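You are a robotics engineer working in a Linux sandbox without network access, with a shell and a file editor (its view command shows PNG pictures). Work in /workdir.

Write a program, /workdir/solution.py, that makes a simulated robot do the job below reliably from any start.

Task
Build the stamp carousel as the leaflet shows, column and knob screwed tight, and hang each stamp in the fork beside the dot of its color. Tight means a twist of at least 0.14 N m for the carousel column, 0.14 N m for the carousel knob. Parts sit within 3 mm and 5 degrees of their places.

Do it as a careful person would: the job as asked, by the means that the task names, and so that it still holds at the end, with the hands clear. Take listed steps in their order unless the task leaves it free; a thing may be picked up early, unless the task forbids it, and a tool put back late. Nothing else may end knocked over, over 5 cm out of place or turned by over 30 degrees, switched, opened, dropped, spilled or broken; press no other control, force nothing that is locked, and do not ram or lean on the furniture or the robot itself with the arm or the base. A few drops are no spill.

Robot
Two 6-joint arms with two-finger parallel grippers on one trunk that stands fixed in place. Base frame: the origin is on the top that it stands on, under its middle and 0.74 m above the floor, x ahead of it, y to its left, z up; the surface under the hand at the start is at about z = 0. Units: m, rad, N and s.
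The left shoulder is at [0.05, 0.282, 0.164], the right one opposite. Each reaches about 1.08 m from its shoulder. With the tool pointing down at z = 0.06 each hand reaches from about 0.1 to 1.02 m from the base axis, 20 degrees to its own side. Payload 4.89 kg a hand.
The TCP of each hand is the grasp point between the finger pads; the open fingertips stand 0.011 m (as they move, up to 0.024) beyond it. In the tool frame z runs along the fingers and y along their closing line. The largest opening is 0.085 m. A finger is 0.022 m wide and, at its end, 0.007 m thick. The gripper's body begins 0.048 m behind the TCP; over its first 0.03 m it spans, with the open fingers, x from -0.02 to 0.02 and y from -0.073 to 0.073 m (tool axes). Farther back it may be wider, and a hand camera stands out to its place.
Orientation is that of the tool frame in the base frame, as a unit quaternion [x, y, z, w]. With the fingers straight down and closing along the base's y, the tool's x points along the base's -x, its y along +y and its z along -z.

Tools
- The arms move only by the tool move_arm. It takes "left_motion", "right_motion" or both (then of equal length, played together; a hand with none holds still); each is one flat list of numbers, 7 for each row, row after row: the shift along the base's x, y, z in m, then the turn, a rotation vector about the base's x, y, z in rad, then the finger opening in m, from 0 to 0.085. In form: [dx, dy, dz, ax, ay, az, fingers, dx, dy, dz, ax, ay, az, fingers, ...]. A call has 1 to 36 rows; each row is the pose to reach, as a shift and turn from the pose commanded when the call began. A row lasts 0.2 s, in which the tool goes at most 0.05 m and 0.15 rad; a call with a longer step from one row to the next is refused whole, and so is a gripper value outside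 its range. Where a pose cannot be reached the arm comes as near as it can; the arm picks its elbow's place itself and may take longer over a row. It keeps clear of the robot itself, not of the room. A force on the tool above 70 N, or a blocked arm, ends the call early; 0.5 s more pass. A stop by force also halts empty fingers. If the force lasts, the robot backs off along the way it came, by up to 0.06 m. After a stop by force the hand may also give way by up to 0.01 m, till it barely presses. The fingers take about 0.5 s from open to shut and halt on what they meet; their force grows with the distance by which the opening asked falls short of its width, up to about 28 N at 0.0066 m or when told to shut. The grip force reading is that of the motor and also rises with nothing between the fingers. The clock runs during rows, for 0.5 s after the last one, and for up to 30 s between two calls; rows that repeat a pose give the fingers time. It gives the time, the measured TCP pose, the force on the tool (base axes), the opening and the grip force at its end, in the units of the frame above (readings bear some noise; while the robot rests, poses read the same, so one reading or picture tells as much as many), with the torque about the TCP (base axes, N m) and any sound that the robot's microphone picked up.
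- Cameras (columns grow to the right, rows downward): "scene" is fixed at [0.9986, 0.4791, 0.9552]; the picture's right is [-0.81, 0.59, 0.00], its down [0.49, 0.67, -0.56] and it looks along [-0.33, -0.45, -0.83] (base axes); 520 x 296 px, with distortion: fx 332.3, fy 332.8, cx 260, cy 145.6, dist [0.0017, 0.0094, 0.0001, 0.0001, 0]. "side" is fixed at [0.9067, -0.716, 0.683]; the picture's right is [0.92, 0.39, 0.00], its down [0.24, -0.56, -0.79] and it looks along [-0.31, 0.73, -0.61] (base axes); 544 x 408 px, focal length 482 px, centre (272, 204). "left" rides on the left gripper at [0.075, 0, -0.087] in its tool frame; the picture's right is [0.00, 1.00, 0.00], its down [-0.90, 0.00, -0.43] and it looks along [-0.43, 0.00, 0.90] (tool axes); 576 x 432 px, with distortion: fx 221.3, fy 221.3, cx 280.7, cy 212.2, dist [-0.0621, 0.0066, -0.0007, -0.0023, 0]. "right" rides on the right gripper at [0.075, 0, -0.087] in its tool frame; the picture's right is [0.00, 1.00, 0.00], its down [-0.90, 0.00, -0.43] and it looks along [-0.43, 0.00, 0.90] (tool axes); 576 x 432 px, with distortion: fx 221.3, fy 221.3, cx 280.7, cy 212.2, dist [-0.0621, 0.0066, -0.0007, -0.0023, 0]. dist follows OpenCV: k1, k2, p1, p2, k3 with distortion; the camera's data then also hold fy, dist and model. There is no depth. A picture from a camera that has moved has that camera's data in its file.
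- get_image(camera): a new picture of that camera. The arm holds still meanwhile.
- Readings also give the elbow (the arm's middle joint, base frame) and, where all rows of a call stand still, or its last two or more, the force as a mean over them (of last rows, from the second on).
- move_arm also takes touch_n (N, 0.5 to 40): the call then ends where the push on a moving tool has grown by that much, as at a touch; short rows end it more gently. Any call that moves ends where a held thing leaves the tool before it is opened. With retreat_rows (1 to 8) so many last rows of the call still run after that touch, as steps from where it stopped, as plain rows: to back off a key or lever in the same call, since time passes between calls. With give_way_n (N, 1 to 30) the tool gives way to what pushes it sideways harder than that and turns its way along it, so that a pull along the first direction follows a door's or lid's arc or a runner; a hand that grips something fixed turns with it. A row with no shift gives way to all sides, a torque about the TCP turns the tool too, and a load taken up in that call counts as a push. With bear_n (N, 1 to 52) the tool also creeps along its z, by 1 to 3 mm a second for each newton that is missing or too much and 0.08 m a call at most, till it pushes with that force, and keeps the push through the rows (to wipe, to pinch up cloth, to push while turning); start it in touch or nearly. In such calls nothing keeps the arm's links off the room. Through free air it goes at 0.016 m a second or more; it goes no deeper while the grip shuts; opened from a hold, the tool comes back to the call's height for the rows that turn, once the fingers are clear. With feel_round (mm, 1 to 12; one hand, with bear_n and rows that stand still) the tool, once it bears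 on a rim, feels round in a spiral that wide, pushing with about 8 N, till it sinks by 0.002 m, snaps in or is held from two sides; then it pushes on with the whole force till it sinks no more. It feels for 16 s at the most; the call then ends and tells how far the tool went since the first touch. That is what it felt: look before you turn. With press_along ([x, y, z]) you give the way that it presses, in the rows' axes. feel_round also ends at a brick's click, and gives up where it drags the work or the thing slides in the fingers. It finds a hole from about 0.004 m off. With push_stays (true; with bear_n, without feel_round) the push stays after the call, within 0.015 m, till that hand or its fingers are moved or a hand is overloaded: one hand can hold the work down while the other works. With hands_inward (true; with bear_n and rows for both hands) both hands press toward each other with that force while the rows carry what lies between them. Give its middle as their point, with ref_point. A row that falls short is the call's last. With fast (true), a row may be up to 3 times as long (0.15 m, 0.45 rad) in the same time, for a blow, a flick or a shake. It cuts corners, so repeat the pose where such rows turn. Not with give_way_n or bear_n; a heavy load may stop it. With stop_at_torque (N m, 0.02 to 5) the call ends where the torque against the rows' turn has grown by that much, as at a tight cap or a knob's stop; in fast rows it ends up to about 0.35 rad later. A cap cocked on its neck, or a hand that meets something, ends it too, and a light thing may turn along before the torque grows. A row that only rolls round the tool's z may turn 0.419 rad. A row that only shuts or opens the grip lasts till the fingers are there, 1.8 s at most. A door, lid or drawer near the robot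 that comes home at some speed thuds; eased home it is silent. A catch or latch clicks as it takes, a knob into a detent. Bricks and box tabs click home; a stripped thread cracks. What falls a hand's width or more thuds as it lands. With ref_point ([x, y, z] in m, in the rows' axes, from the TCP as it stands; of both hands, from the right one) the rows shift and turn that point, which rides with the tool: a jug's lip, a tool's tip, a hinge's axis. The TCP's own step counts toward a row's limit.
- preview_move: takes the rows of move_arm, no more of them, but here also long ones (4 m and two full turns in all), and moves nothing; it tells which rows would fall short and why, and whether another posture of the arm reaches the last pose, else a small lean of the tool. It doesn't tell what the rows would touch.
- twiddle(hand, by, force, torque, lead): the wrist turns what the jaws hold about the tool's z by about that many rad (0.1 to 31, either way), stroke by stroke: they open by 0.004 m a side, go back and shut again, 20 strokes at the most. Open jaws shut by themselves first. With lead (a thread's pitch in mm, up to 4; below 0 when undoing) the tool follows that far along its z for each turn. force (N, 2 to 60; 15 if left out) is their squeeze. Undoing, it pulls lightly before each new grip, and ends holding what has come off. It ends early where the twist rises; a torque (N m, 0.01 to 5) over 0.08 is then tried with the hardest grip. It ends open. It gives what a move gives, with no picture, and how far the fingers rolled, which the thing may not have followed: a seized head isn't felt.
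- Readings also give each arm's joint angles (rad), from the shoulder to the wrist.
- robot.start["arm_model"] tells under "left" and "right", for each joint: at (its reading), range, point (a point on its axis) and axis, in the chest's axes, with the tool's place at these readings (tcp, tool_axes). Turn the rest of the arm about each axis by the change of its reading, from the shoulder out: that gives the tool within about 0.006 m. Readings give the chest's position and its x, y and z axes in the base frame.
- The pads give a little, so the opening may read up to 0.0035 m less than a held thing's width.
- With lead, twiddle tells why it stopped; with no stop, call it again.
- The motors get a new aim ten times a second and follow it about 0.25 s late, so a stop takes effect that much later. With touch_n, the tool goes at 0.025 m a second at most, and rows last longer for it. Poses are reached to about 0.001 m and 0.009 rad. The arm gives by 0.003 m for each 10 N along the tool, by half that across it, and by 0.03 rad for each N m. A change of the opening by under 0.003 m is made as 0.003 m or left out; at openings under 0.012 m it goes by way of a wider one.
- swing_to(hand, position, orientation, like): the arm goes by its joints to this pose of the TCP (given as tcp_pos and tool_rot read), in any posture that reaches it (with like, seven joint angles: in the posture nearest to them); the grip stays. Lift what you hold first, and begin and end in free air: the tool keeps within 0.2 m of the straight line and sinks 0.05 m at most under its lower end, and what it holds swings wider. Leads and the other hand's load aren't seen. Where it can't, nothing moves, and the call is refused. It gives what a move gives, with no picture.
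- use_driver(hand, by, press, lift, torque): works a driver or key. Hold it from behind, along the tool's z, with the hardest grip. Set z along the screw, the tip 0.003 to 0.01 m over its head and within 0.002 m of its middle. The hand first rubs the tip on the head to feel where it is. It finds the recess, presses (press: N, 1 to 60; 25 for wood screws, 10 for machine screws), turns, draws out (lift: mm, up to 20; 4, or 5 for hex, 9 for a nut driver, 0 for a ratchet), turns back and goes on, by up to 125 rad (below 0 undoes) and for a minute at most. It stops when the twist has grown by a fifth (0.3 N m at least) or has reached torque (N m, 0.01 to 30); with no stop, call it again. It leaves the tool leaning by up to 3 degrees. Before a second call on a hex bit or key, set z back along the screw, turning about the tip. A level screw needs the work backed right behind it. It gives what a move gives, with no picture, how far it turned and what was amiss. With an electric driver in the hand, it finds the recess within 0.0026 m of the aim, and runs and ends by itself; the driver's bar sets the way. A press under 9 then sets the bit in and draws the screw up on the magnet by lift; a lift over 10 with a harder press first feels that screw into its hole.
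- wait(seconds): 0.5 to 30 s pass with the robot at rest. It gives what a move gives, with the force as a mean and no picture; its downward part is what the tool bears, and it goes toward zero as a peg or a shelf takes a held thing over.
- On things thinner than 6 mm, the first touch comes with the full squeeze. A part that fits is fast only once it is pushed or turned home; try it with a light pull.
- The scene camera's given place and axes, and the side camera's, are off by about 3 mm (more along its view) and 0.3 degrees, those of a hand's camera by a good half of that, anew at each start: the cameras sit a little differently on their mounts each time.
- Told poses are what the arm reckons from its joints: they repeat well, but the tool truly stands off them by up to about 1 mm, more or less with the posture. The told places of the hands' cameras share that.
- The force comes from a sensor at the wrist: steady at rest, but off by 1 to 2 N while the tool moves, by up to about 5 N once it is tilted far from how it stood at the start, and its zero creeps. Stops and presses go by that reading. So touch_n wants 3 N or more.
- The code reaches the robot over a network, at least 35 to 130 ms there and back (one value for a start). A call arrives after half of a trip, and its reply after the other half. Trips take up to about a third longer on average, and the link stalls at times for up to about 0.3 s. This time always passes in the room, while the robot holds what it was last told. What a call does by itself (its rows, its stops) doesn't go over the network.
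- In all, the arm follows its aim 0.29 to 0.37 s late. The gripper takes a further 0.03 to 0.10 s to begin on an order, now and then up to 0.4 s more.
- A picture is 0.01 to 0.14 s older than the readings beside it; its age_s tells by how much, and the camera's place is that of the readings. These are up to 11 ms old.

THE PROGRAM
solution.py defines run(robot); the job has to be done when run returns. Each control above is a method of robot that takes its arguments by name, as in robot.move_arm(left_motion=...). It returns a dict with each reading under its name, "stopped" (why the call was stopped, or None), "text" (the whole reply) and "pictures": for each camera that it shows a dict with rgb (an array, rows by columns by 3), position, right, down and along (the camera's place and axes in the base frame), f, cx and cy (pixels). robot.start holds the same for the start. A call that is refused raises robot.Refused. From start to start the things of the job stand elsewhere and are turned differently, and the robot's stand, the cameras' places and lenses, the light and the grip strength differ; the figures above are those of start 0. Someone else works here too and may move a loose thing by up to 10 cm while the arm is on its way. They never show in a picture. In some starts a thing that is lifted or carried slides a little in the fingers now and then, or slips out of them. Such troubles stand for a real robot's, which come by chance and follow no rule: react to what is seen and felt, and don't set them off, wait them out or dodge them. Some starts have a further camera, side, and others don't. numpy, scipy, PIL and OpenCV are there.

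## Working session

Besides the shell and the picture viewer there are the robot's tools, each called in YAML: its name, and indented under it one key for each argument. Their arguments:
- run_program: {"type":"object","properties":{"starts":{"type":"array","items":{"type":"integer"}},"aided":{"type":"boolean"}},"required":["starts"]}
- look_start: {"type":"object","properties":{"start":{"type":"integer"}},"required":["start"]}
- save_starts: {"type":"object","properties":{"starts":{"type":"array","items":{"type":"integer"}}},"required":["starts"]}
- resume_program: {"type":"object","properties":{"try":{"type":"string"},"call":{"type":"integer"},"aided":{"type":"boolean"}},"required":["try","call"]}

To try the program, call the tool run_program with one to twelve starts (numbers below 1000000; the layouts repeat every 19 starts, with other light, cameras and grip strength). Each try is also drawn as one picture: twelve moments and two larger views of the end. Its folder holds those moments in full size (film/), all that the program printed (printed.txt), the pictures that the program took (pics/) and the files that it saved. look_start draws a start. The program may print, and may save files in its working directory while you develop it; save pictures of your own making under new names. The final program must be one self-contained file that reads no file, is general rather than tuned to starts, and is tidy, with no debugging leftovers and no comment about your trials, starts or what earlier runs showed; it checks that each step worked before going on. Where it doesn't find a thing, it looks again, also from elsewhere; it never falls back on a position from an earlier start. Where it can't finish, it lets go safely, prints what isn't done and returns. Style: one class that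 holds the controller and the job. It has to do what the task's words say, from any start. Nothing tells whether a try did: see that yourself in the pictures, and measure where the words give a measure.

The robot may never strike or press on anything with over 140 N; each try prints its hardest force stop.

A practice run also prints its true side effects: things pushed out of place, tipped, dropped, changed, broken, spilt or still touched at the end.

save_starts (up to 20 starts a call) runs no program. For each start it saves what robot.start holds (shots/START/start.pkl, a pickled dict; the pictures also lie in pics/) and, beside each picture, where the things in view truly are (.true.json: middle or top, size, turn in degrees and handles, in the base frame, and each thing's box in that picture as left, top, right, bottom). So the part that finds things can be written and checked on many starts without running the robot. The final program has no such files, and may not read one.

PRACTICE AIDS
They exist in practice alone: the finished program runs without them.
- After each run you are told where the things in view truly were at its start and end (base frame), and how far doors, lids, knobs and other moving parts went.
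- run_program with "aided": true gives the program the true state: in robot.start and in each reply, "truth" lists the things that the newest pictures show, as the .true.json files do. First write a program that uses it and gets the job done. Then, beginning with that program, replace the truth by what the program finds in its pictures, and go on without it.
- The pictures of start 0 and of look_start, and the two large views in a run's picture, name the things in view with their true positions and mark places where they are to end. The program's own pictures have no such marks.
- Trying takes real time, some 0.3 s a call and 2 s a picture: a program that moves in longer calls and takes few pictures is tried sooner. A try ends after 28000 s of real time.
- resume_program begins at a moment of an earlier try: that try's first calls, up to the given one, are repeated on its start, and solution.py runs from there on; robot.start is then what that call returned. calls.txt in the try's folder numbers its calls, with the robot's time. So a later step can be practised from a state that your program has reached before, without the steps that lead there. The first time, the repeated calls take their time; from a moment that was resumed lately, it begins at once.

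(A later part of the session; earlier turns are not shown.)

```bash
cd /workdir; cat src/25_* src/30_*
```

```text
    # ------------------------------------------------------------------ recognising the things

    def rests(self, name, kind):
        """The ways in which a thing may rest, with its middle over the origin."""
        symmetry = {"foot": 1, "column": 1, "knob": 1, "wheel": 15, "stamp": 12, "tray": 60, "leaflet": 90}[kind]
        span = {"wheel": 45, "stamp": 180, "tray": 180}.get(kind, 360) * DEG
        rests = list(self.spins(symmetry, span))
        if name in self.mounted:
            return [self.pose(self.things[name].pose[2, 3] * UP) @ rest for rest in rests]
        lying = []
        if kind == "column":
            lying = [self.pose((-0.048, 0, 0.0145), (0, pitch * DEG, 0)) for pitch in (95, 89)]
        elif kind == "stamp" and name in self.fallen:
            lying = [self.pose((0, 0.034, 0.012), (90 * DEG, 0, 0)), self.pose((-0.034, 0, 0.022), (0, 90 * DEG, 0))]
        elif kind == "knob" and name in self.fallen:
            lying = [self.pose((-0.01, 0, 0.015), (0, 90 * DEG, 0))]
        rests += [spin @ rest for rest in lying for spin in self.spins(48)]
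        return [self.pose((0, 0, 0.002 if kind in GRIPS else 0)) @ rest for rest in rests]

    def spread(self, kind, pose):
        """How far a guess at the pose of a resting thing may be off."""
        if kind not in GRIPS:
            return 0.01, 0.01, 0.0005, 0.001, 0.001, 0.1
        lean = 0.01 if pose[2, 2] > 0.999 else 0.06
        return 0.01, 0.01, 0.002, lean, lean, 0.2

    def overlaps(self, name, kind, pose):
        """Whether a thing at this pose would stick in another one."""
        hull = self.apply(pose, self.shapes[kind].hull)
        core = (hull + hull.mean(0)) / 2
        return any(self.distances(thing.kind, thing.pose, core).min() < -0.002 for other, thing in self.things.items()
                   if other != name and thing.kind != "tray" and not (name in self.mounted and other in self.mounted))

    def search(self, name, kind, views, centre, reach, count=8):
        """Rows of (score, pose), the best first, for where a thing may be within reach of a centre."""
        found = []
        for guess in self.candidates(name, kind, self.rests(name, kind), views, centre, reach, count):
            if kind in GRIPS and name not in self.mounted:
                guess[2, 3] += self.ground(guess[:3, 3]) - 0.002
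            pose, score = self.fit(name, kind, guess, views, self.spread(kind, guess), 0.004 if kind in GRIPS else 0.012)
            if score > GOOD_FIT[kind] and not self.overlaps(name, kind, pose):
                found.append((score, pose))
        return sorted(found, key=lambda row: -row[0])

    def shown(self, name, views):
        """The views that show most of a thing, from nearby."""
        thing, chosen = self.things[name], []
        for view in views:
            eye = view.camera[:3, 3]
            points, _ = self.outline(thing.kind, thing.pose, eye)
            if np.linalg.norm(self.middle(name) - eye) < 0.42 and self.in_sight(view, points, name).mean() > 0.4:
                chosen.append(view)
        return chosen

    def track(self, name, views):
        """Corrects a thing's pose from new views, and seeks it round about if it has gone. Tells whether it is there."""
        thing = self.things[name]
        pose, score = self.fit(name, thing.kind, thing.pose, views, self.spread(thing.kind, thing.pose))
        if score < GOOD_FIT[thing.kind] + 0.08 or name in self.fallen:
            found = self.search(name, thing.kind, views, self.middle(name), 0.14)
            if found and found[0][0] > score + 0.05:
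                score, pose = found[0]
        if score < GOOD_FIT[thing.kind]:
            return False
        if thing.kind == "wheel":
            pose = self.turn_to_dots(pose, views)
        if name == self.anchor():
            shift = pose @ np.linalg.inv(thing.pose) if name == "wheel" else self.pose((*(pose - thing.pose)[:2, 3], 0))
            for other in ("foot", *self.mounted):
                carried = shift if self.things[other].kind == "stamp" else self.pose((*(pose - thing.pose)[:2, 3], 0))
                if other != name:
                    self.things[other].pose = carried @ self.things[other].pose
        thing.pose = pose
        return True

    def anchor(self):
        """The part by which the carousel is best seen."""
        return "wheel" if "knob" in self.mounted else "foot"

    def track_others(self, name, views):
        """Follows the loose things round a named one, as far as the views show them."""
        loose = [other for other, thing in self.things.items() if thing.kind in GRIPS and other not in self.mounted]
        for other in (self.anchor(), *loose):
            if other not in (name, self.held) and self.shown(other, views):
                self.track(other, views)

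    def tint(self, name, views, points):
        """The middling colour at these points of a thing, as a brightness and two hues."""
        values = [self.sample(view.image, self.project(view, points)[0])[self.in_sight(view, points, name)] for view in views]
        values = np.vstack(values)
        return np.median(values, 0) if len(values) else np.full(3, np.nan)

    @staticmethod
    def likeness(tints):
        """How well each of these tints goes with each of the leaflet's colours, whatever the cast and the glare."""
        wanted = np.log(np.array(list(COLOURS.values())) + 25) @ OPPONENTS
        return np.nan_to_num(tints - np.nanmean(tints, 0)) @ (wanted - wanted.mean(0)).T

    def sort_stamps(self, views):
        """Names the stamps after the colours of their handles."""
        handle = self.heading(np.arange(12) * 30 * DEG) * 0.007 + 0.056 * UP
        stamps = [self.things[name] for name in FORKS]
        tints = [self.tint(name, self.shown(name, views) or views, self.apply(self.things[name].pose, handle)) for name in FORKS]
        for stamp, colour in zip(*linear_sum_assignment(self.likeness(np.array(tints)), maximize=True)):
            self.things[FORKS[colour]] = stamps[stamp]

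    def turn_to_dots(self, pose, views):
        """The same pose of the wheel, with its x towards the first of the leaflet's dots."""
        dot = self.heading(np.arange(8) * 45 * DEG) * 0.004 + (0.039, 0, 0.004)
        forks = pose @ self.spins(8)
        likeness = self.likeness(np.array([self.tint("wheel", views, self.apply(fork, dot)) for fork in forks]))
        return forks[np.argmax([np.trace(np.roll(likeness, -first, 0)) for first in range(8)])]

    def turn_to_label(self, name, views):
        """Turns a stamp's pose so that its label is on the side of -y. Tells whether both long sides were seen."""
        stamp, woodiness = self.things[name], []
        for side in (-1, 1):
            points = self.apply(stamp.pose, [(x * MM, side * 0.012, z * MM) for x in range(-15, 16, 3) for z in (8, 10, 12)])
            facing = [view for view in views if side * stamp.pose[:3, 1] @ self.unit(view.camera[:3, 3] - points[16]) > 0.2]
            woodiness.append(self.tint(name, facing, points)[1:] @ (0.4, 1) if facing else np.nan)
        if woodiness[0] > woodiness[1]:
            stamp.pose = stamp.pose @ self.pose(turn=np.pi * UP)
        return not np.isnan(woodiness).any()

    # ------------------------------------------------------------------ the arms and the room round them

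    @staticmethod
    def fingertip(opening):
        """How far the fingertips stand beyond the TCP."""
        return np.sqrt(0.0575 ** 2 - (opening / 2 - 0.0055) ** 2) - 0.033

    @staticmethod
    def tool_poses(stances):
        stances = np.asarray(stances, float)
        flat = stances.reshape(-1, 6)
        poses = np.tile(np.eye(4), (len(flat), 1, 1))
        poses[:, :3, :3] = Rotation.from_euler("ZYX", flat[:, 3:]).as_matrix() * (-1, 1, -1)
        poses[:, :3, 3] = flat[:, :3]
        return poses.reshape(stances.shape[:-1] + (4, 4))

    def stances(self, hand, tools):
        """Tool poses as stances, with the yaw wound as the wrist's roll has to take it."""
        flat = np.reshape(tools, (-1, 4, 4))
        angles = Rotation.from_matrix(flat[:, :3, :3] * (-1, 1, -1)).as_euler("ZYX")
        wound = self.arm(hand, flat).wound
        angles[:, 0] = wound + self.wrap(angles[:, 0] - wound)
        return np.c_[flat[:, :3, 3], angles].reshape(np.shape(tools)[:-2] + (6,))

    def raised(self, poses, height):
        return self.pose(height * UP) @ poses

    def tool(self, hand):
        return self.pose(self.state[hand + "_tcp_pos"], Rotation.from_quat(self.state[hand + "_tool_rot"]).as_rotvec())

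    def opening(self, hand):
        return float(np.clip(self.state[hand + "_opening"], 0, WIDE_OPEN))

    @staticmethod
    def shoulder(hand):
        return np.array(SHOULDER) * (1, 1 if hand == "left" else -1, 1)

    def arm(self, hand, tools):
        """Inverse kinematics, elbow up: spheres along the links, and whether each pose is in reach."""
        side = 1 if hand == "right" else -1
        shoulder = self.shoulder(hand)
        along = tools[:, :3, 2]
        wrist = tools[:, :3, 3] - 0.242 * along
        span = np.linalg.norm((wrist - shoulder)[:, :2], axis=1)
        swing = self.bearing(wrist - shoulder) - side * np.arcsin(0.134 / np.maximum(span, 0.134))
        ahead = self.heading(swing)
        inward = side * np.cross(UP, ahead)
        pitch_axis = side * self.unit(np.cross(along, inward))
        middle_wrist = wrist - 0.1 * pitch_axis
        first_wrist = middle_wrist - 0.127 * inward
        forward, height = ((first_wrist - shoulder) * ahead).sum(1), first_wrist[:, 2] - shoulder[2]
        stretch = np.hypot(forward, height)
        lift = np.arctan2(height, forward) + np.arccos(np.clip((0.425 ** 2 - 0.392 ** 2 + stretch ** 2) / (0.85 * stretch), -1, 1))
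        elbow = shoulder + 0.425 * (np.cos(lift)[:, None] * ahead + np.sin(lift)[:, None] * UP)
        roll = np.arctan2(-(tools[:, :3, 1] * pitch_axis).sum(1), -(tools[:, :3, 0] * pitch_axis).sum(1))
        links = ((shoulder + 0.038 * inward, shoulder + 0.158 * inward, 0.06, 4),
                 (shoulder + 0.138 * inward, elbow + 0.138 * inward, 0.052, 16),
                 (elbow + 0.138 * inward, elbow, 0.06, 3), (elbow, first_wrist, 0.047, 10),
                 (first_wrist - 0.03 * inward, middle_wrist, 0.05, 4), (middle_wrist - 0.04 * pitch_axis, wrist, 0.05, 4),
                 (wrist - 0.04 * along, wrist + 0.08 * along, 0.05, 4))
        return SimpleNamespace(
            centres=np.concatenate([np.linspace(a, b, count, axis=1) for a, b, _, count in links], 1),
            radii=np.concatenate([np.full(count, radius) for _, _, radius, count in links]), wound=swing + roll,
            in_reach=(span > 0.17) & (stretch > 0.15) & (stretch < 0.79) & (lift < 170 * DEG) & (abs(roll) < 2.97))

    def hand_spheres(self, opening):
        """Rows of (x, y, z, radius) in the tool frame: the finger pads, their links, the palm and the camera."""
        inner, tip = opening / 2, self.fingertip(opening)
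        pads = [(sx * x, sy * (inner + y), tip - back, radius) for sx in (-1, 1) for sy in (-1, 1)
                for x, y, back, radius in ((0.007, 0.004, 0.004, 0.005), (0.005, 0.005, 0.016, 0.008), (0.005, 0.007, 0.03, 0.009))]
        links = [(0, sy * y, z, radius) for sy in (-1, 1)
                 for y, z, radius in ((inner + 0.01, tip - 0.045, 0.017), (inner + 0.022, tip - 0.054, 0.018), (0.045, -0.072, 0.026))]
        body = [(0, 0, -0.08, 0.036), (0, 0, -0.115, 0.046), (0.075, 0, -0.098, 0.034), (0.045, 0, -0.125, 0.03)]
        return np.array(pads + links + body)

    def spheres(self, hand, tools, opening):
        """Spheres that cover an arm and its hand at each of these poses, from the shoulder out."""
        arm, hand_rows = self.arm(hand, tools), self.hand_spheres(opening)[::-1]
        centres = np.einsum("nij,kj->nki", tools[:, :3, :3], hand_rows[:, :3]) + tools[:, None, :3, 3]
        return np.concatenate([arm.centres, centres], 1), np.r_[arm.radii, hand_rows[:, 3]], arm.in_reach

    @staticmethod
    def apart(centres, radii, other_centres, other_radii):
        """The least gap between two sets of spheres, pose by pose."""
        squares = (centres ** 2).sum(-1)[:, :, None] + (other_centres ** 2).sum(-1)[:, None] - 2 * centres @ other_centres.swapaxes(1, 2)
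        return (np.sqrt(np.maximum(squares, 0)) - radii[:, None] - other_radii).min((1, 2))

    def between_arms(self, hand, tools, others):
        """The gap between an arm, at each of these tool poses, and the other arm at all of those."""
        centres, radii, _ = self.spheres(HANDS[hand == "left"], others, WIDE_OPEN)
        return self.apart(*self.spheres(hand, tools, WIDE_OPEN)[:2], centres.reshape(1, -1, 3), np.tile(radii, len(others)))

    def clearance(self, hand, tools, opening, ignore=()):
        """The gap, up to 0.04 m, that an arm and its load leave at each pose; -1 out of reach."""
        flat = np.reshape(tools, (-1, 4, 4))
        centres, radii, in_reach = self.spheres(hand, flat, opening)
        upper_arm, forearm, wrist_and_hand, all_but_pads = slice(20), slice(20, None), slice(37, None), slice(-12)
        stand = self.distances("stand", np.eye(4), centres[:, forearm].reshape(-1, 3)).reshape(len(flat), -1) - radii[forearm]
        beside = np.linalg.norm((centres - self.shoulder(HANDS[hand == "left"]))[..., :2], axis=-1) - radii - 0.19
        gaps = np.min([
            np.minimum((centres[..., 2] - radii)[:, all_but_pads].min(1) - TRAY_FLOOR, 0.04), stand.min(1), beside.min(1),
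            self.apart(centres[:, upper_arm], radii[upper_arm], centres[:, wrist_and_hand], radii[wrist_and_hand]) - 0.01], 0)
        if self.held and hand == self.holder:
            load = self.apply(self.grip, self.shapes[self.things[self.held].kind].hull)
            centres = np.concatenate([centres, np.einsum("nij,kj->nki", flat[:, :3, :3], load) + flat[:, None, :3, 3]], 1)
            radii = np.r_[radii, np.full(len(load), 0.002)]
        for name, thing in self.things.items():
            if name == self.held or name in ignore:
                continue
            shape = self.shapes[thing.kind]
            local = (centres - thing.pose[:3, 3]) @ thing.pose[:3, :3] - shape.middle
            which, sphere = np.nonzero((abs(local) - shape.extent).max(-1) < radii + 0.04)
            if len(which):
                np.minimum.at(gaps, which, self.distances(thing.kind, thing.pose, centres[which, sphere]) - radii[sphere])
        return np.where(in_reach, gaps, -1).reshape(np.shape(tools)[:-2])

    # ------------------------------------------------------------------ moving

    @staticmethod
    def steps(start, goal, step, turn):
        """Evenly spaced stances after a start, up to a goal."""
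        count = max(np.linalg.norm((goal - start)[:3]) / step, abs(goal - start)[3:].sum() / turn, 1)
        return np.linspace(start, goal, int(np.ceil(count)) + 1)[1:]

    def command(self, hand, shifts, **options):
        """Moves a hand by these rows of shifts and turns. Tells whether it went on to the end."""
        rows = np.c_[shifts, np.full(len(shifts), self.fingers[hand])]
        self.state = self.robot.move_arm(**{hand + "_motion": rows.ravel().tolist()}, **options)
        if self.held and hand == self.holder:
            name, part = self.held, self.things[self.held]
            part.pose = self.tool(hand) @ self.grip
            if self.opening(hand) < GRIPS[part.kind][0] / 3:
                self.held = None
                self.fallen.add(name)
                raise RuntimeError(f"the {self.title(name)} slipped out of the fingers")
        return not self.state["stopped"]

    def glide(self, hand, goal, step=0.04, **options):
        """Moves the tool straight to a pose. Tells whether it got there."""
        tools = self.tool_poses(self.steps(*self.stances(hand, [self.tool(hand), goal]), step, 0.13))
        while len(tools):
            start = self.tool(hand)
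            turns = Rotation.from_matrix(tools[:, :3, :3] @ start[:3, :3].T).as_rotvec()
            count = min(34, np.argmax(np.r_[np.linalg.norm(turns, axis=1) > 2.8, True]))
            rows = np.c_[tools[:count, :3, 3] - start[:3, 3], turns[:count]]
            tools = tools[count:]
            if not self.command(hand, rows if len(tools) else np.vstack([rows, rows[-1], rows[-1]]), **options):
                return False
        return self.mismatch(self.tool(hand), goal)[0] < 0.004

    def creep(self, hand, goal, step=0.004, touch=5):
        """Like glide, but slow, and stops at a touch."""
        return self.glide(hand, goal, step, touch_n=touch)

    def leg_cost(self, hand, start, end, opening, least, alone):
        """What a straight leg costs on top of its length: for passing close by things, and for going across low down."""
        tools = self.tool_poses(self.steps(start, end, 0.012, 0.1))
        gaps = self.clearance(hand, tools, opening)
        if not alone:
            gaps = np.minimum(gaps, self.between_arms(hand, tools, self.tool(HANDS[hand == "left"])[None]) - 0.015)
        lowest = tools[:, 2, 3] - (0.07 if self.held and hand == self.holder else 0.02)
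        skimming = np.linalg.norm((end - start)[:2]) * np.maximum(0.13 - lowest, 0).mean()
        return np.maximum(0.02 - gaps, 0).sum() + 100 * skimming if gaps.min() > least else np.inf

    def route(self, hand, goal, opening, alone=False):
        """The corners of a short and roomy way to a pose, or None; if `alone`, as if the other arm were away."""
        start, end = self.stances(hand, [self.tool(hand), goal])
        least = np.clip(self.clearance(hand, np.array([self.tool(hand), goal]), opening).min() - 0.003, -0.03, 0.004)
        corners = [stance + np.r_[rise * UP, 0, 0, 0] for rise in (0, 0.04, 0.08, 0.13, 0.2) for stance in (start, end)]
        shoulder = self.shoulder(hand)[:2]
        for share, inward, height in itertools.product((0, 0.5, 1), (0, 0.25, 0.45, -0.2), (0.24, 0.4)):
            between = start + share * (end - start)
            corners.append(np.r_[between[:2] + inward * (shoulder - between[:2]), height, np.clip(between[3], -2, 2), 0, 0])
        corners = np.array(corners)
        spans = abs(corners[:, None] - corners)
        costs = np.linalg.norm(spans[..., :3], axis=-1) + 0.1 * spans[..., 3:].sum(-1) + 0.05
        blocked = 2 + np.flatnonzero(self.clearance(hand, self.tool_poses(corners[2:]), opening) <= least)
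        costs[blocked], checked = np.inf, set()
        while True:
            _, before = dijkstra(costs, indices=0, return_predecessors=True)
            way = [1]
            while way[0] > 0:
                way.insert(0, before[way[0]])
            if way[0] < 0:
                return None
            fresh = set(zip(way, way[1:])) - checked
            if not fresh:
                return self.tool_poses(corners[way[1:]])
            for a, b in fresh:
                costs[a, b] += self.leg_cost(hand, corners[a], corners[b], opening, least, alone)
            checked |= fresh

    def follow(self, hand, goal, opening):
        """Takes a hand through free air to a pose, if there is a way. Empty fingers then take the opening."""
        corners = self.route(hand, goal, max(self.opening(hand), opening or 0))
        if corners is None:
            return False
        for corner in corners:
            if not self.glide(hand, corner, 0.03 if self.held else 0.04):
                raise RuntimeError(f"the {hand} hand was held up on its way")
        if opening and abs(self.opening(hand) - opening) > 0.003:
            self.set_fingers(hand, opening)
        return True

    def park(self, hand, others):
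        """Takes a hand to where it is out of the way of the other one, which is to pass these tool poses."""
        side = 1 if hand == "left" else -1
        tools = self.tool_poses([(*(self.shoulder(hand) * (1, 1, 0) + reach * self.heading(side * angle * DEG) + height * UP), 0, 0, 0)
                                 for angle in range(-45, 31, 5) for reach in (0.3, 0.4, 0.5, 0.6, 0.7) for height in (0.36, 0.55)])
        distance = np.minimum(self.between_arms(hand, tools, others), 0.2)
        merit = distance + 0.05 * side * tools[:, 1, 3] - 0.2 * tools[:, 2, 3] + 30 * np.minimum(self.clearance(hand, tools, WIDE_OPEN), 0.012)
        if any(self.follow(hand, tool, WIDE_OPEN) for tool in tools[np.argsort(-merit)[:8]]):
            self.parked.add(hand)

    def make_way(self, hand, goal):
        """Has the other hand parked, well clear of this one's way to a pose and on down."""
        other = HANDS[hand == "left"]
        corners = self.route(hand, goal, self.opening(hand), alone=True)
        if corners is None:
            return
        corners = self.stances(hand, [self.tool(hand), *corners, self.raised(goal, -0.1)])
        way = self.tool_poses(np.vstack([corners[0], *(self.steps(a, b, 0.1, 1) for a, b in zip(corners, corners[1:]))]))
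        if other not in self.parked or self.between_arms(other, self.tool(other)[None], way)[0] < 0.04:
            self.park(other, way)
        self.parked.discard(hand)

    def travel(self, hand, goal, opening=None):
        self.make_way(hand, goal)
        if not self.follow(hand, goal, opening):
            raise RuntimeError(f"the {hand} hand has no free way")

    def set_fingers(self, hand, opening):
        self.fingers[hand] = opening
        self.command(hand, np.zeros((3, 6)))
```

```bash
cd /workdir; cat src/35_* src/40_*
```

```text
    # ------------------------------------------------------------------ looking

    def viewpoints(self, hand, point, azimuth, distance):
        """Tool poses, the best first, from which the hand's camera sees a point while it looks along an azimuth."""
        options = np.array(list(itertools.product(
            np.array([0, -15, 15, -35, 35, -60, 60, 180]) * DEG, np.array([0, -15, 20, 45]) * DEG, (0, -0.5, 0.5), (1, 1.25, 1.6))))
        turn, tilt, aside, farther = options.T
        tools = self.tool_poses(np.c_[np.zeros((len(options), 3)), azimuth + turn, tilt, np.zeros(len(options))])
        sight = self.unit(np.c_[np.full(len(options), -0.42), aside, np.ones(len(options))])
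        tools[:, :3, 3] = point - np.einsum("nij,nj->ni", tools[:, :3, :3], CAMERA + sight * (distance * farther)[:, None])
        wanted = self.unit(0.42 * self.heading(azimuth) - UP)
        astray = np.linalg.norm(np.einsum("nij,nj->ni", tools[:, :3, :3], sight) - wanted, axis=1)
        gaps = self.clearance(hand, tools, WIDE_OPEN)
        cost = 2 * astray + 0.5 * abs(tilt) + 0.5 * abs(aside) + farther - 40 * np.minimum(gaps, 0.025)
        order = np.argsort(cost)
        return tools[order][gaps[order] > 0.006]

    def view_of(self, hand, point, azimuth, distance):
        """A view of a point along about this azimuth, or None where the hand can't get one."""
        for tool in self.viewpoints(hand, point, azimuth, distance)[:4]:
            self.make_way(hand, tool)
            if self.follow(hand, tool, WIDE_OPEN):
                return self.photograph(hand)
        return None

    def look_round(self, hand, point, azimuth, count, distance):
        """Views of a point from evenly spaced sides, taken in the order that winds the wrist least."""
        yaw = self.stances(hand, self.tool(hand))[3]
        azimuths = np.sort(self.wrap(azimuth + np.arange(count) * 2 * np.pi / count))
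        azimuths = azimuths if abs(azimuths[0] - yaw) < abs(azimuths[-1] - yaw) else azimuths[::-1]
        views = [self.view_of(hand, point, angle, distance) for angle in azimuths]
        return [view for view in views if view]

    def nearest_hand(self, point):
        """The hand that gets the better look at a point."""
        counts = [len(self.viewpoints(hand, point, 0.0, 0.3)) for hand in HANDS]
        own = int(point[1] < 0)
        return HANDS[own if 2 * counts[own] >= counts[1 - own] else 1 - own]

    def locate(self, hand, name):
        """Takes a close look at a thing from opposite sides; where it isn't there, looks for it further afield."""
        thing = self.things[name]
        for _ in range(3):
            before = self.middle(name)
            across = self.bearing(thing.pose[:3, 1] if self.upright(name) else thing.pose[:3, 2] @ [[0, 1, 0], [-1, 0, 0], [0, 0, 1]])
            azimuth = across if thing.kind == "stamp" or not self.upright(name) else 90 * DEG
            views = self.look_round(hand, before, azimuth, 2, 0.23)
            self.track_others(name, views)
            if not views or not self.track(name, views):
                self.seek(name)
            elif np.linalg.norm(self.middle(name) - before) < 0.02:
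                self.fallen.discard(name)
                if thing.kind != "stamp" or name in self.mounted or not self.upright(name) or self.turn_to_label(name, views):
                    return views
        raise RuntimeError(f"the {self.title(name)} can't be made out")

    def seek(self, name):
        """Looks for a lost thing from higher up: round its last place, and then all over the work place."""
        last = self.middle(name) * (1, 1, 0)
        if name not in ("foot", *self.mounted):
            self.fallen.add(name)
        places = [last, *(last + 0.2 * self.heading(np.arange(4) * 90 * DEG))]
        for place in places + [self.middle(tray) for tray in ("first tray", "second tray") if tray in self.things]:
            views = self.look_round(self.nearest_hand(place), place, 45 * DEG, 4 if place is last else 2, 0.32)
            self.track_others(name, views)
            found = views and self.search(name, self.things[name].kind, views, place, 0.22)
            if found and name == self.anchor():
                self.track(name, views)
                return
            if found:
                self.things[name].pose = found[0][1]
                return
        raise RuntimeError(f"the {self.title(name)} is nowhere to be seen")

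    # ------------------------------------------------------------------ the survey

    def overview(self):
        """Views of the whole work place: the hands look down and back from high over where they stand."""
        views = [self.photograph("scene")]
        for hand in HANDS:
            wrist = np.r_[self.tool(hand)[:2, 3], 0.62]
            for tilt in (40 * DEG, 0):
                goal = self.tool_poses((0, 0, 0, 0, tilt, 0))
                goal[:3, 3] = wrist + 0.242 * goal[:3, 2]
                self.glide(hand, self.raised(self.tool(hand), max(0, 0.378 - self.tool(hand)[2, 3])))
                self.glide(hand, goal)
                views.append(self.photograph(hand))
        return views

    def register(self, names, kind, regions, reach):
        """Gives the missing ones of these names to the best fits in the regions, each a centre and its views."""
        missing = [name for name in names if name not in self.things]
        if not missing:
            return
        found = [row for centre, views in regions if views for row in self.search(None, kind, views, centre, reach, 6 + len(missing))]
        for _, pose in sorted(found, key=lambda row: -row[0]):
            middle = self.apply(pose, self.shapes[kind].middle)
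            twin = any(np.linalg.norm(middle - self.middle(name)) < self.shapes[kind].extent[:2].min() * 1.8
                       for name in names if name in self.things)
            if missing and not twin and not self.overlaps(None, kind, pose):
                self.things[missing.pop(0)] = SimpleNamespace(kind=kind, pose=pose)

    def survey(self):
        """Finds all things of the job, and how the cameras sit on the hands."""
        whole = [((0.35, 0), self.overview())]
        self.register(["leaflet"], "leaflet", whole, 0.45)
        self.register(["first tray", "second tray"], "tray", whole, 0.5)
        self.register(["foot"], "foot", whole, 0.5)
        for place in itertools.product((0.5, 0.3), (0, 0.3, -0.3), [0]):
            if "foot" not in self.things:
                views = self.look_round(self.nearest_hand(np.array(place)), np.array(place), 90 * DEG, 2, 0.4)
                self.register(["foot"], "foot", [(place, views)], 0.25)
        if "foot" not in self.things:
            raise RuntimeError("the foot is nowhere to be seen")
        for hand in HANDS[::-1]:
            self.calibrate_on_foot(hand)
        self.find_parts()

    def calibrate_on_foot(self, hand):
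        for _ in range(3):
            far = self.look_round(hand, self.middle("foot"), 0.0, 3, 0.34)
            if not far or not self.track("foot", far[-1:]):
                self.seek("foot")
                continue
            views = far + self.look_round(hand, self.middle("foot"), 45 * DEG, 4, 0.24)
            foot = self.things["foot"]
            fits = [self.fit("foot", "foot", foot.pose, [view], self.spread("foot", foot.pose), 0.008) for view in views]
            if min(score for _, score in fits) > 0.3 and max(self.mismatch(pose, foot.pose)[0] for pose, _ in fits) < 0.012:
                return self.calibrate(hand, views)
        raise RuntimeError("the foot can't be made out")

    def find_parts(self):
        """Looks over the trays for the parts, and over the table round them while any is missing."""
        trays = [self.middle(name) * (1, 1, 0) for name in ("first tray", "second tray") if name in self.things]
        rounds = [sorted(trays, key=lambda place: -place[1])]
        rounds += [[place] for place in self.middle("foot") * (1, 1, 0) + 0.33 * self.heading(np.array([90, -90, 130, 50, -130, -50]) * DEG)]
        seen = []
        for places in rounds:
            regions = [(place, self.look_round(self.nearest_hand(place), place, 45 * DEG, 4, 0.34)) for place in places]
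            seen += [view for _, views in regions for view in views]
            for names, kind in ((["wheel"], "wheel"), (FORKS, "stamp"), (["column"], "column"), (["knob"], "knob")):
                self.register(names, kind, regions, 0.28)
            missing = [name for name in (*SEATS, *FORKS) if name not in self.things]
            if not missing:
                return self.sort_stamps(seen)
        raise RuntimeError(f"{len(missing)} of the parts are nowhere to be seen")

    # ------------------------------------------------------------------ taking and putting down

    def grasps(self, name, leans):
        """Tool poses that take a part with the hand leaning by these angles, and a cost for each."""
        part = self.things[name]
        width, heights = GRIPS[part.kind]
        tip, upright = self.fingertip(width), self.upright(name)
        axis = UP if upright else part.pose[:3, 2]
        yaws = self.bearing(part.pose[:3, 1]) + np.arange(24) * 15 * DEG if upright else self.bearing(axis) + np.array([0, np.pi])
        tools, costs = [], []
        for yaw, lean, (rank, height) in itertools.product(yaws, np.array(leans) * DEG, enumerate(heights[:1] if upright else heights)):
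            tool = self.tool_poses((0, 0, 0, yaw, lean, 0))
            corners = self.apply(tool, [(-0.011, 0, tip), (0.011, 0, tip)])
            on_axis = self.apply(tool, (-0.009 * np.clip(lean / (35 * DEG), -1, 1) if upright else 0, 0, tip))
            beyond = ((on_axis - corners) @ axis).max() if upright else 0
            tool[:3, 3] = self.apply(part.pose, (0, 0, height + beyond)) - on_axis
            tool[2, 3] += 0 if upright else np.clip(self.ground(tool[:3, 3]) + 0.0025 - tool[2, 3] - corners[:, 2].min(), -0.006, 0.003)
            tools.append(tool)
            costs.append(0.1 * rank + (abs(lean) if upright else 0))
        return np.array(tools), np.array(costs)

    def room(self, hand, name, tools, ignore=()):
        """The gap that the hand leaves as it comes down to each of these poses and shuts on a part, or lets go of it."""
        width, ignore = GRIPS[self.things[name].kind][0], (name, *ignore)
        way = np.array([self.raised(tools, height) for height in (0, 0.012, 0.03, 0.06, 0.1)])
        return np.minimum(self.clearance(hand, way, width + 0.014, ignore).min(0), self.clearance(hand, tools, width, ignore))

    def plan(self, name, hands, leans, goals, ignore=()):
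        """The roomiest way to take a part and bring it to one of the goals, or None."""
        grasps, costs = self.grasps(name, leans)
        grips = np.linalg.inv(grasps) @ self.things[name].pose
        if name in FORKS and len(goals) == 1:
            costs = costs + 0.3 * (1 - grips[:, 0, 1])
        best = None
        for hand in hands:
            gaps = self.room(hand, name, grasps)
            far = np.linalg.norm(self.middle(name) - self.shoulder(hand))
            cost = costs + far + 0.008 / np.clip(gaps, 0.001, 0.012)
            for index in [index for index in np.argsort(cost) if gaps[index] > 0.001][:12]:
                if best and cost[index] + 0.008 / 0.012 >= best.cost:
                    break
                places = goals @ np.linalg.inv(grips[index])
                place_gaps = self.room(hand, name, places, ignore)
                winding = abs(self.stances(hand, places)[:, 3] - self.stances(hand, grasps[index])[3])
                total = np.where(place_gaps > 0.001, cost[index] + 0.008 / np.clip(place_gaps, 0.001, 0.012) + 0.01 * winding, np.inf)
                if total.min() < (best.cost if best else np.inf):
                    best = SimpleNamespace(cost=total.min(), hand=hand, grasp=grasps[index], goal=goals[total.argmin()])
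        return best

    def free_spots(self, name):
        """Poses of a part stood clear of all else, on the level among the things of the job."""
        corners = [self.apply(thing.pose, self.shapes[thing.kind].hull) for thing in self.things.values() if thing.kind in ("tray", "foot")]
        table = cv2.convexHull(np.vstack(corners)[:, :2].astype(np.float32))
        shape = self.shapes[self.things[name].kind]
        footprint = shape.extent[:2].max() if self.upright(name) else shape.radius
        spots = self.middle("foot") * (1, 1, 0) + [(x, y, 0) for x, y in itertools.product(np.arange(-0.4, 0.4, 0.015), repeat=2)]
        spots = spots[[cv2.pointPolygonTest(table, (x, y), True) > footprint for x, y, _ in spots]]
        spots[:, 2] = [self.ground(spot) for spot in spots]
        gaps = np.full(len(spots), 0.06)
        for other, thing in self.things.items():
            if other != name:
                gap = np.min([self.distances(thing.kind, thing.pose, spots + z * UP) for z in (0.004, 0.05, 0.09)], 0) - footprint
                gaps = np.minimum(gaps, np.where(gap > 0.01, 0.06, gap) if thing.kind == "tray" else gap)
        spots = spots[np.argsort(0.05 * np.linalg.norm(spots - self.middle(name), axis=1) - gaps)[:(gaps > 0.01).sum()]]
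        chosen, above = [], self.raised(self.spins(4) @ self.tool_poses(np.zeros(6)), GRIPS[self.things[name].kind][1][0] + 0.024)
        while len(spots) and len(chosen) < 6:
            reachable = max(self.room(hand, name, self.pose(spots[0]) @ above).max() for hand in HANDS) > 0.01
            chosen += [spots[0]] * int(reachable)
            spots = spots[np.linalg.norm(spots - spots[0], axis=1) > (0.05 if reachable else 0.025)]
        if not chosen:
            raise RuntimeError(f"there is no free spot for the {self.title(name)}")
        return np.array([self.pose(spot) @ spin for spot in chosen for spin in self.spins(8)])

    def plan_clearing(self, name, hands):
        """A way to stand a part on a free spot, or else to lay it there so that it can be stood up next."""
        spots, part = self.free_spots(name), self.things[name]
        if self.upright(name):
            return self.plan(name, hands, (0, 15, -15, 30, -30, 45), spots)
        plan = self.plan(name, hands, (45, 38, 52), spots)
        if plan:
            return plan
        lying = spots @ self.pose(-self.middle(name) * (1, 1, 0) - self.ground(self.middle(name)) * UP)
        grasps, _ = self.grasps(name, (45,))
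        following = lying[:, None] @ grasps[grasps[:, :3, 2] @ part.pose[:3, 2] < 0]
        gaps = np.max([self.room(hand, name, following).max(1) for hand in HANDS], 0)
        return self.plan(name, hands, (0, 20, -20, 40), lying[gaps >= min(gaps.max(), 0.008)] @ part.pose)

    def fetch(self, name, goals, ignore=()):
        """Takes up a part, with the hand straight above it, so that it can be brought to one of the goals.

        A part that lies, or that the hand can't come straight down on, is first stood on a free spot.
        Gives the goal that was chosen.
        """
        def make_plan(hands):
            direct = self.plan(name, hands, (0,), goals(), ignore) if self.upright(name) else None
            return direct, direct or self.plan_clearing(name, hands)

        for _ in range(6):
            plan = None if name in self.fallen else make_plan(HANDS)[1]
            hand = plan.hand if plan else self.nearest_hand(self.middle(name))
            self.locate(hand, name)
            direct, plan = make_plan(HANDS)
            if plan is None:
                self.make_room(name)
            elif plan.hand == hand and self.take(hand, name, plan.grasp):
                if direct:
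                    return plan.goal
                self.put_down(plan.goal)
        raise RuntimeError(f"the {self.title(name)} can't be taken")

    def make_room(self, name):
        """Moves the nearest loose part away from one that the hand can't get at."""
        loose = [other for other in (*SEATS, *FORKS) if other != name and other not in self.mounted]
        for other in sorted(loose, key=lambda other: np.linalg.norm(self.middle(other) - self.middle(name)))[:2]:
            plan = self.plan_clearing(other, HANDS)
            if plan:
                self.locate(plan.hand, other)
                plan = self.plan_clearing(other, [plan.hand])
            if plan and self.take(plan.hand, other, plan.grasp):
                return self.put_down(plan.goal)
        raise RuntimeError(f"the hands can't get at the {self.title(name)}")

    def take(self, hand, name, grasp, lift=0.05):
        """Grips a part and lifts it. Gives False, with the hand above it, if it isn't where it was seen."""
        part = self.things[name]
        width = GRIPS[part.kind][0]
        top = self.apply(part.pose, self.shapes[part.kind].hull)[:, 2].max()
        self.travel(hand, self.raised(grasp, top + 0.045 - grasp[2, 3]), width + 0.014)
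        views = [self.photograph(hand)]
        pose, score = self.fit(name, part.kind, part.pose, views, self.spread(part.kind, part.pose))
        if score < GOOD_FIT[part.kind] / 2 or np.linalg.norm(self.apply(pose, self.shapes[part.kind].middle) - self.middle(name)) > 0.004:
            return False
        if not self.creep(hand, grasp):
            raise RuntimeError(f"the fingers met something on their way to the {self.title(name)}")
        self.set_fingers(hand, 0)
        if abs(self.opening(hand) - width) > 0.004:
            self.set_fingers(hand, width + 0.014)
            raise RuntimeError(f"the fingers missed the {self.title(name)}")
        grip = np.linalg.inv(self.tool(hand)) @ part.pose
        self.grip = self.pose((0, -self.apply(grip, GRIPS[part.kind][1][0] * UP)[1], 0)) @ grip
        self.held, self.holder = name, hand
        self.glide(hand, self.raised(self.tool(hand), lift), 0.01)
        return True

    def check_grip(self, view):
        """Corrects, from a view of the holding hand, how the part sits in the fingers."""
        part, tool = self.things[self.held], self.tool(self.holder)
        pose, score = self.fit(self.held, part.kind, part.pose, [view], (0.001, 0.0003, 0.001, 0.003, 0.01, 0.05), 0.003, tool[:3, :3])
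        if score < GOOD_FIT[part.kind] or self.mismatch(pose, part.pose)[0] > 0.0015:
            guesses = [tool @ self.pose((x, 0, z)) @ self.grip for x in (-0.005, 0, 0.005) for z in (-0.004, 0.002, 0.008)]
            fits = [self.fit(self.held, part.kind, guess, [view], (0.004, 0.0003, 0.004, 0.003, 0.1, 0.1), 0.004, tool[:3, :3]) for guess in guesses]
            pose, score = max([(pose, score + 0.03), *fits], key=lambda row: row[1])
        if score > GOOD_FIT[part.kind] * 0.75:
            part.pose, self.grip = pose, np.linalg.inv(tool) @ pose

    def holding_at(self, pose):
        """The tool pose that brings the held part to a pose."""
        return pose @ np.linalg.inv(self.grip)

    def let_go(self, margin=0.014):
        """Opens the fingers round the held part."""
        hand, width = self.holder, GRIPS[self.things[self.held].kind][0]
        self.held = None
        self.set_fingers(hand, width + margin)

    def withdraw(self, hand, height):
        """Takes the empty hand straight up till its TCP is at this height."""
        self.glide(hand, self.raised(self.tool(hand), max(0.0, height - self.tool(hand)[2, 3])), 0.012)

    def put_down(self, goal):
        """Sets the held part on the table or a tray, and lets go of it."""
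        hand, name = self.holder, self.held
        self.travel(hand, self.holding_at(self.raised(goal, 0.04)))
        view = self.photograph(hand)
        self.check_grip(view)
        self.track_others(name, [view])
        if self.clearance(hand, self.holding_at(self.raised(goal, 0.008)), self.opening(hand)) < -0.001:
            raise RuntimeError(f"the spot for the {self.title(name)} is taken")
        self.creep(hand, self.holding_at(self.raised(goal, 0.008)))
        self.creep(hand, self.holding_at(self.raised(goal, -0.008)), 0.001, 4)
        self.let_go()
        self.withdraw(hand, 0.15)
```

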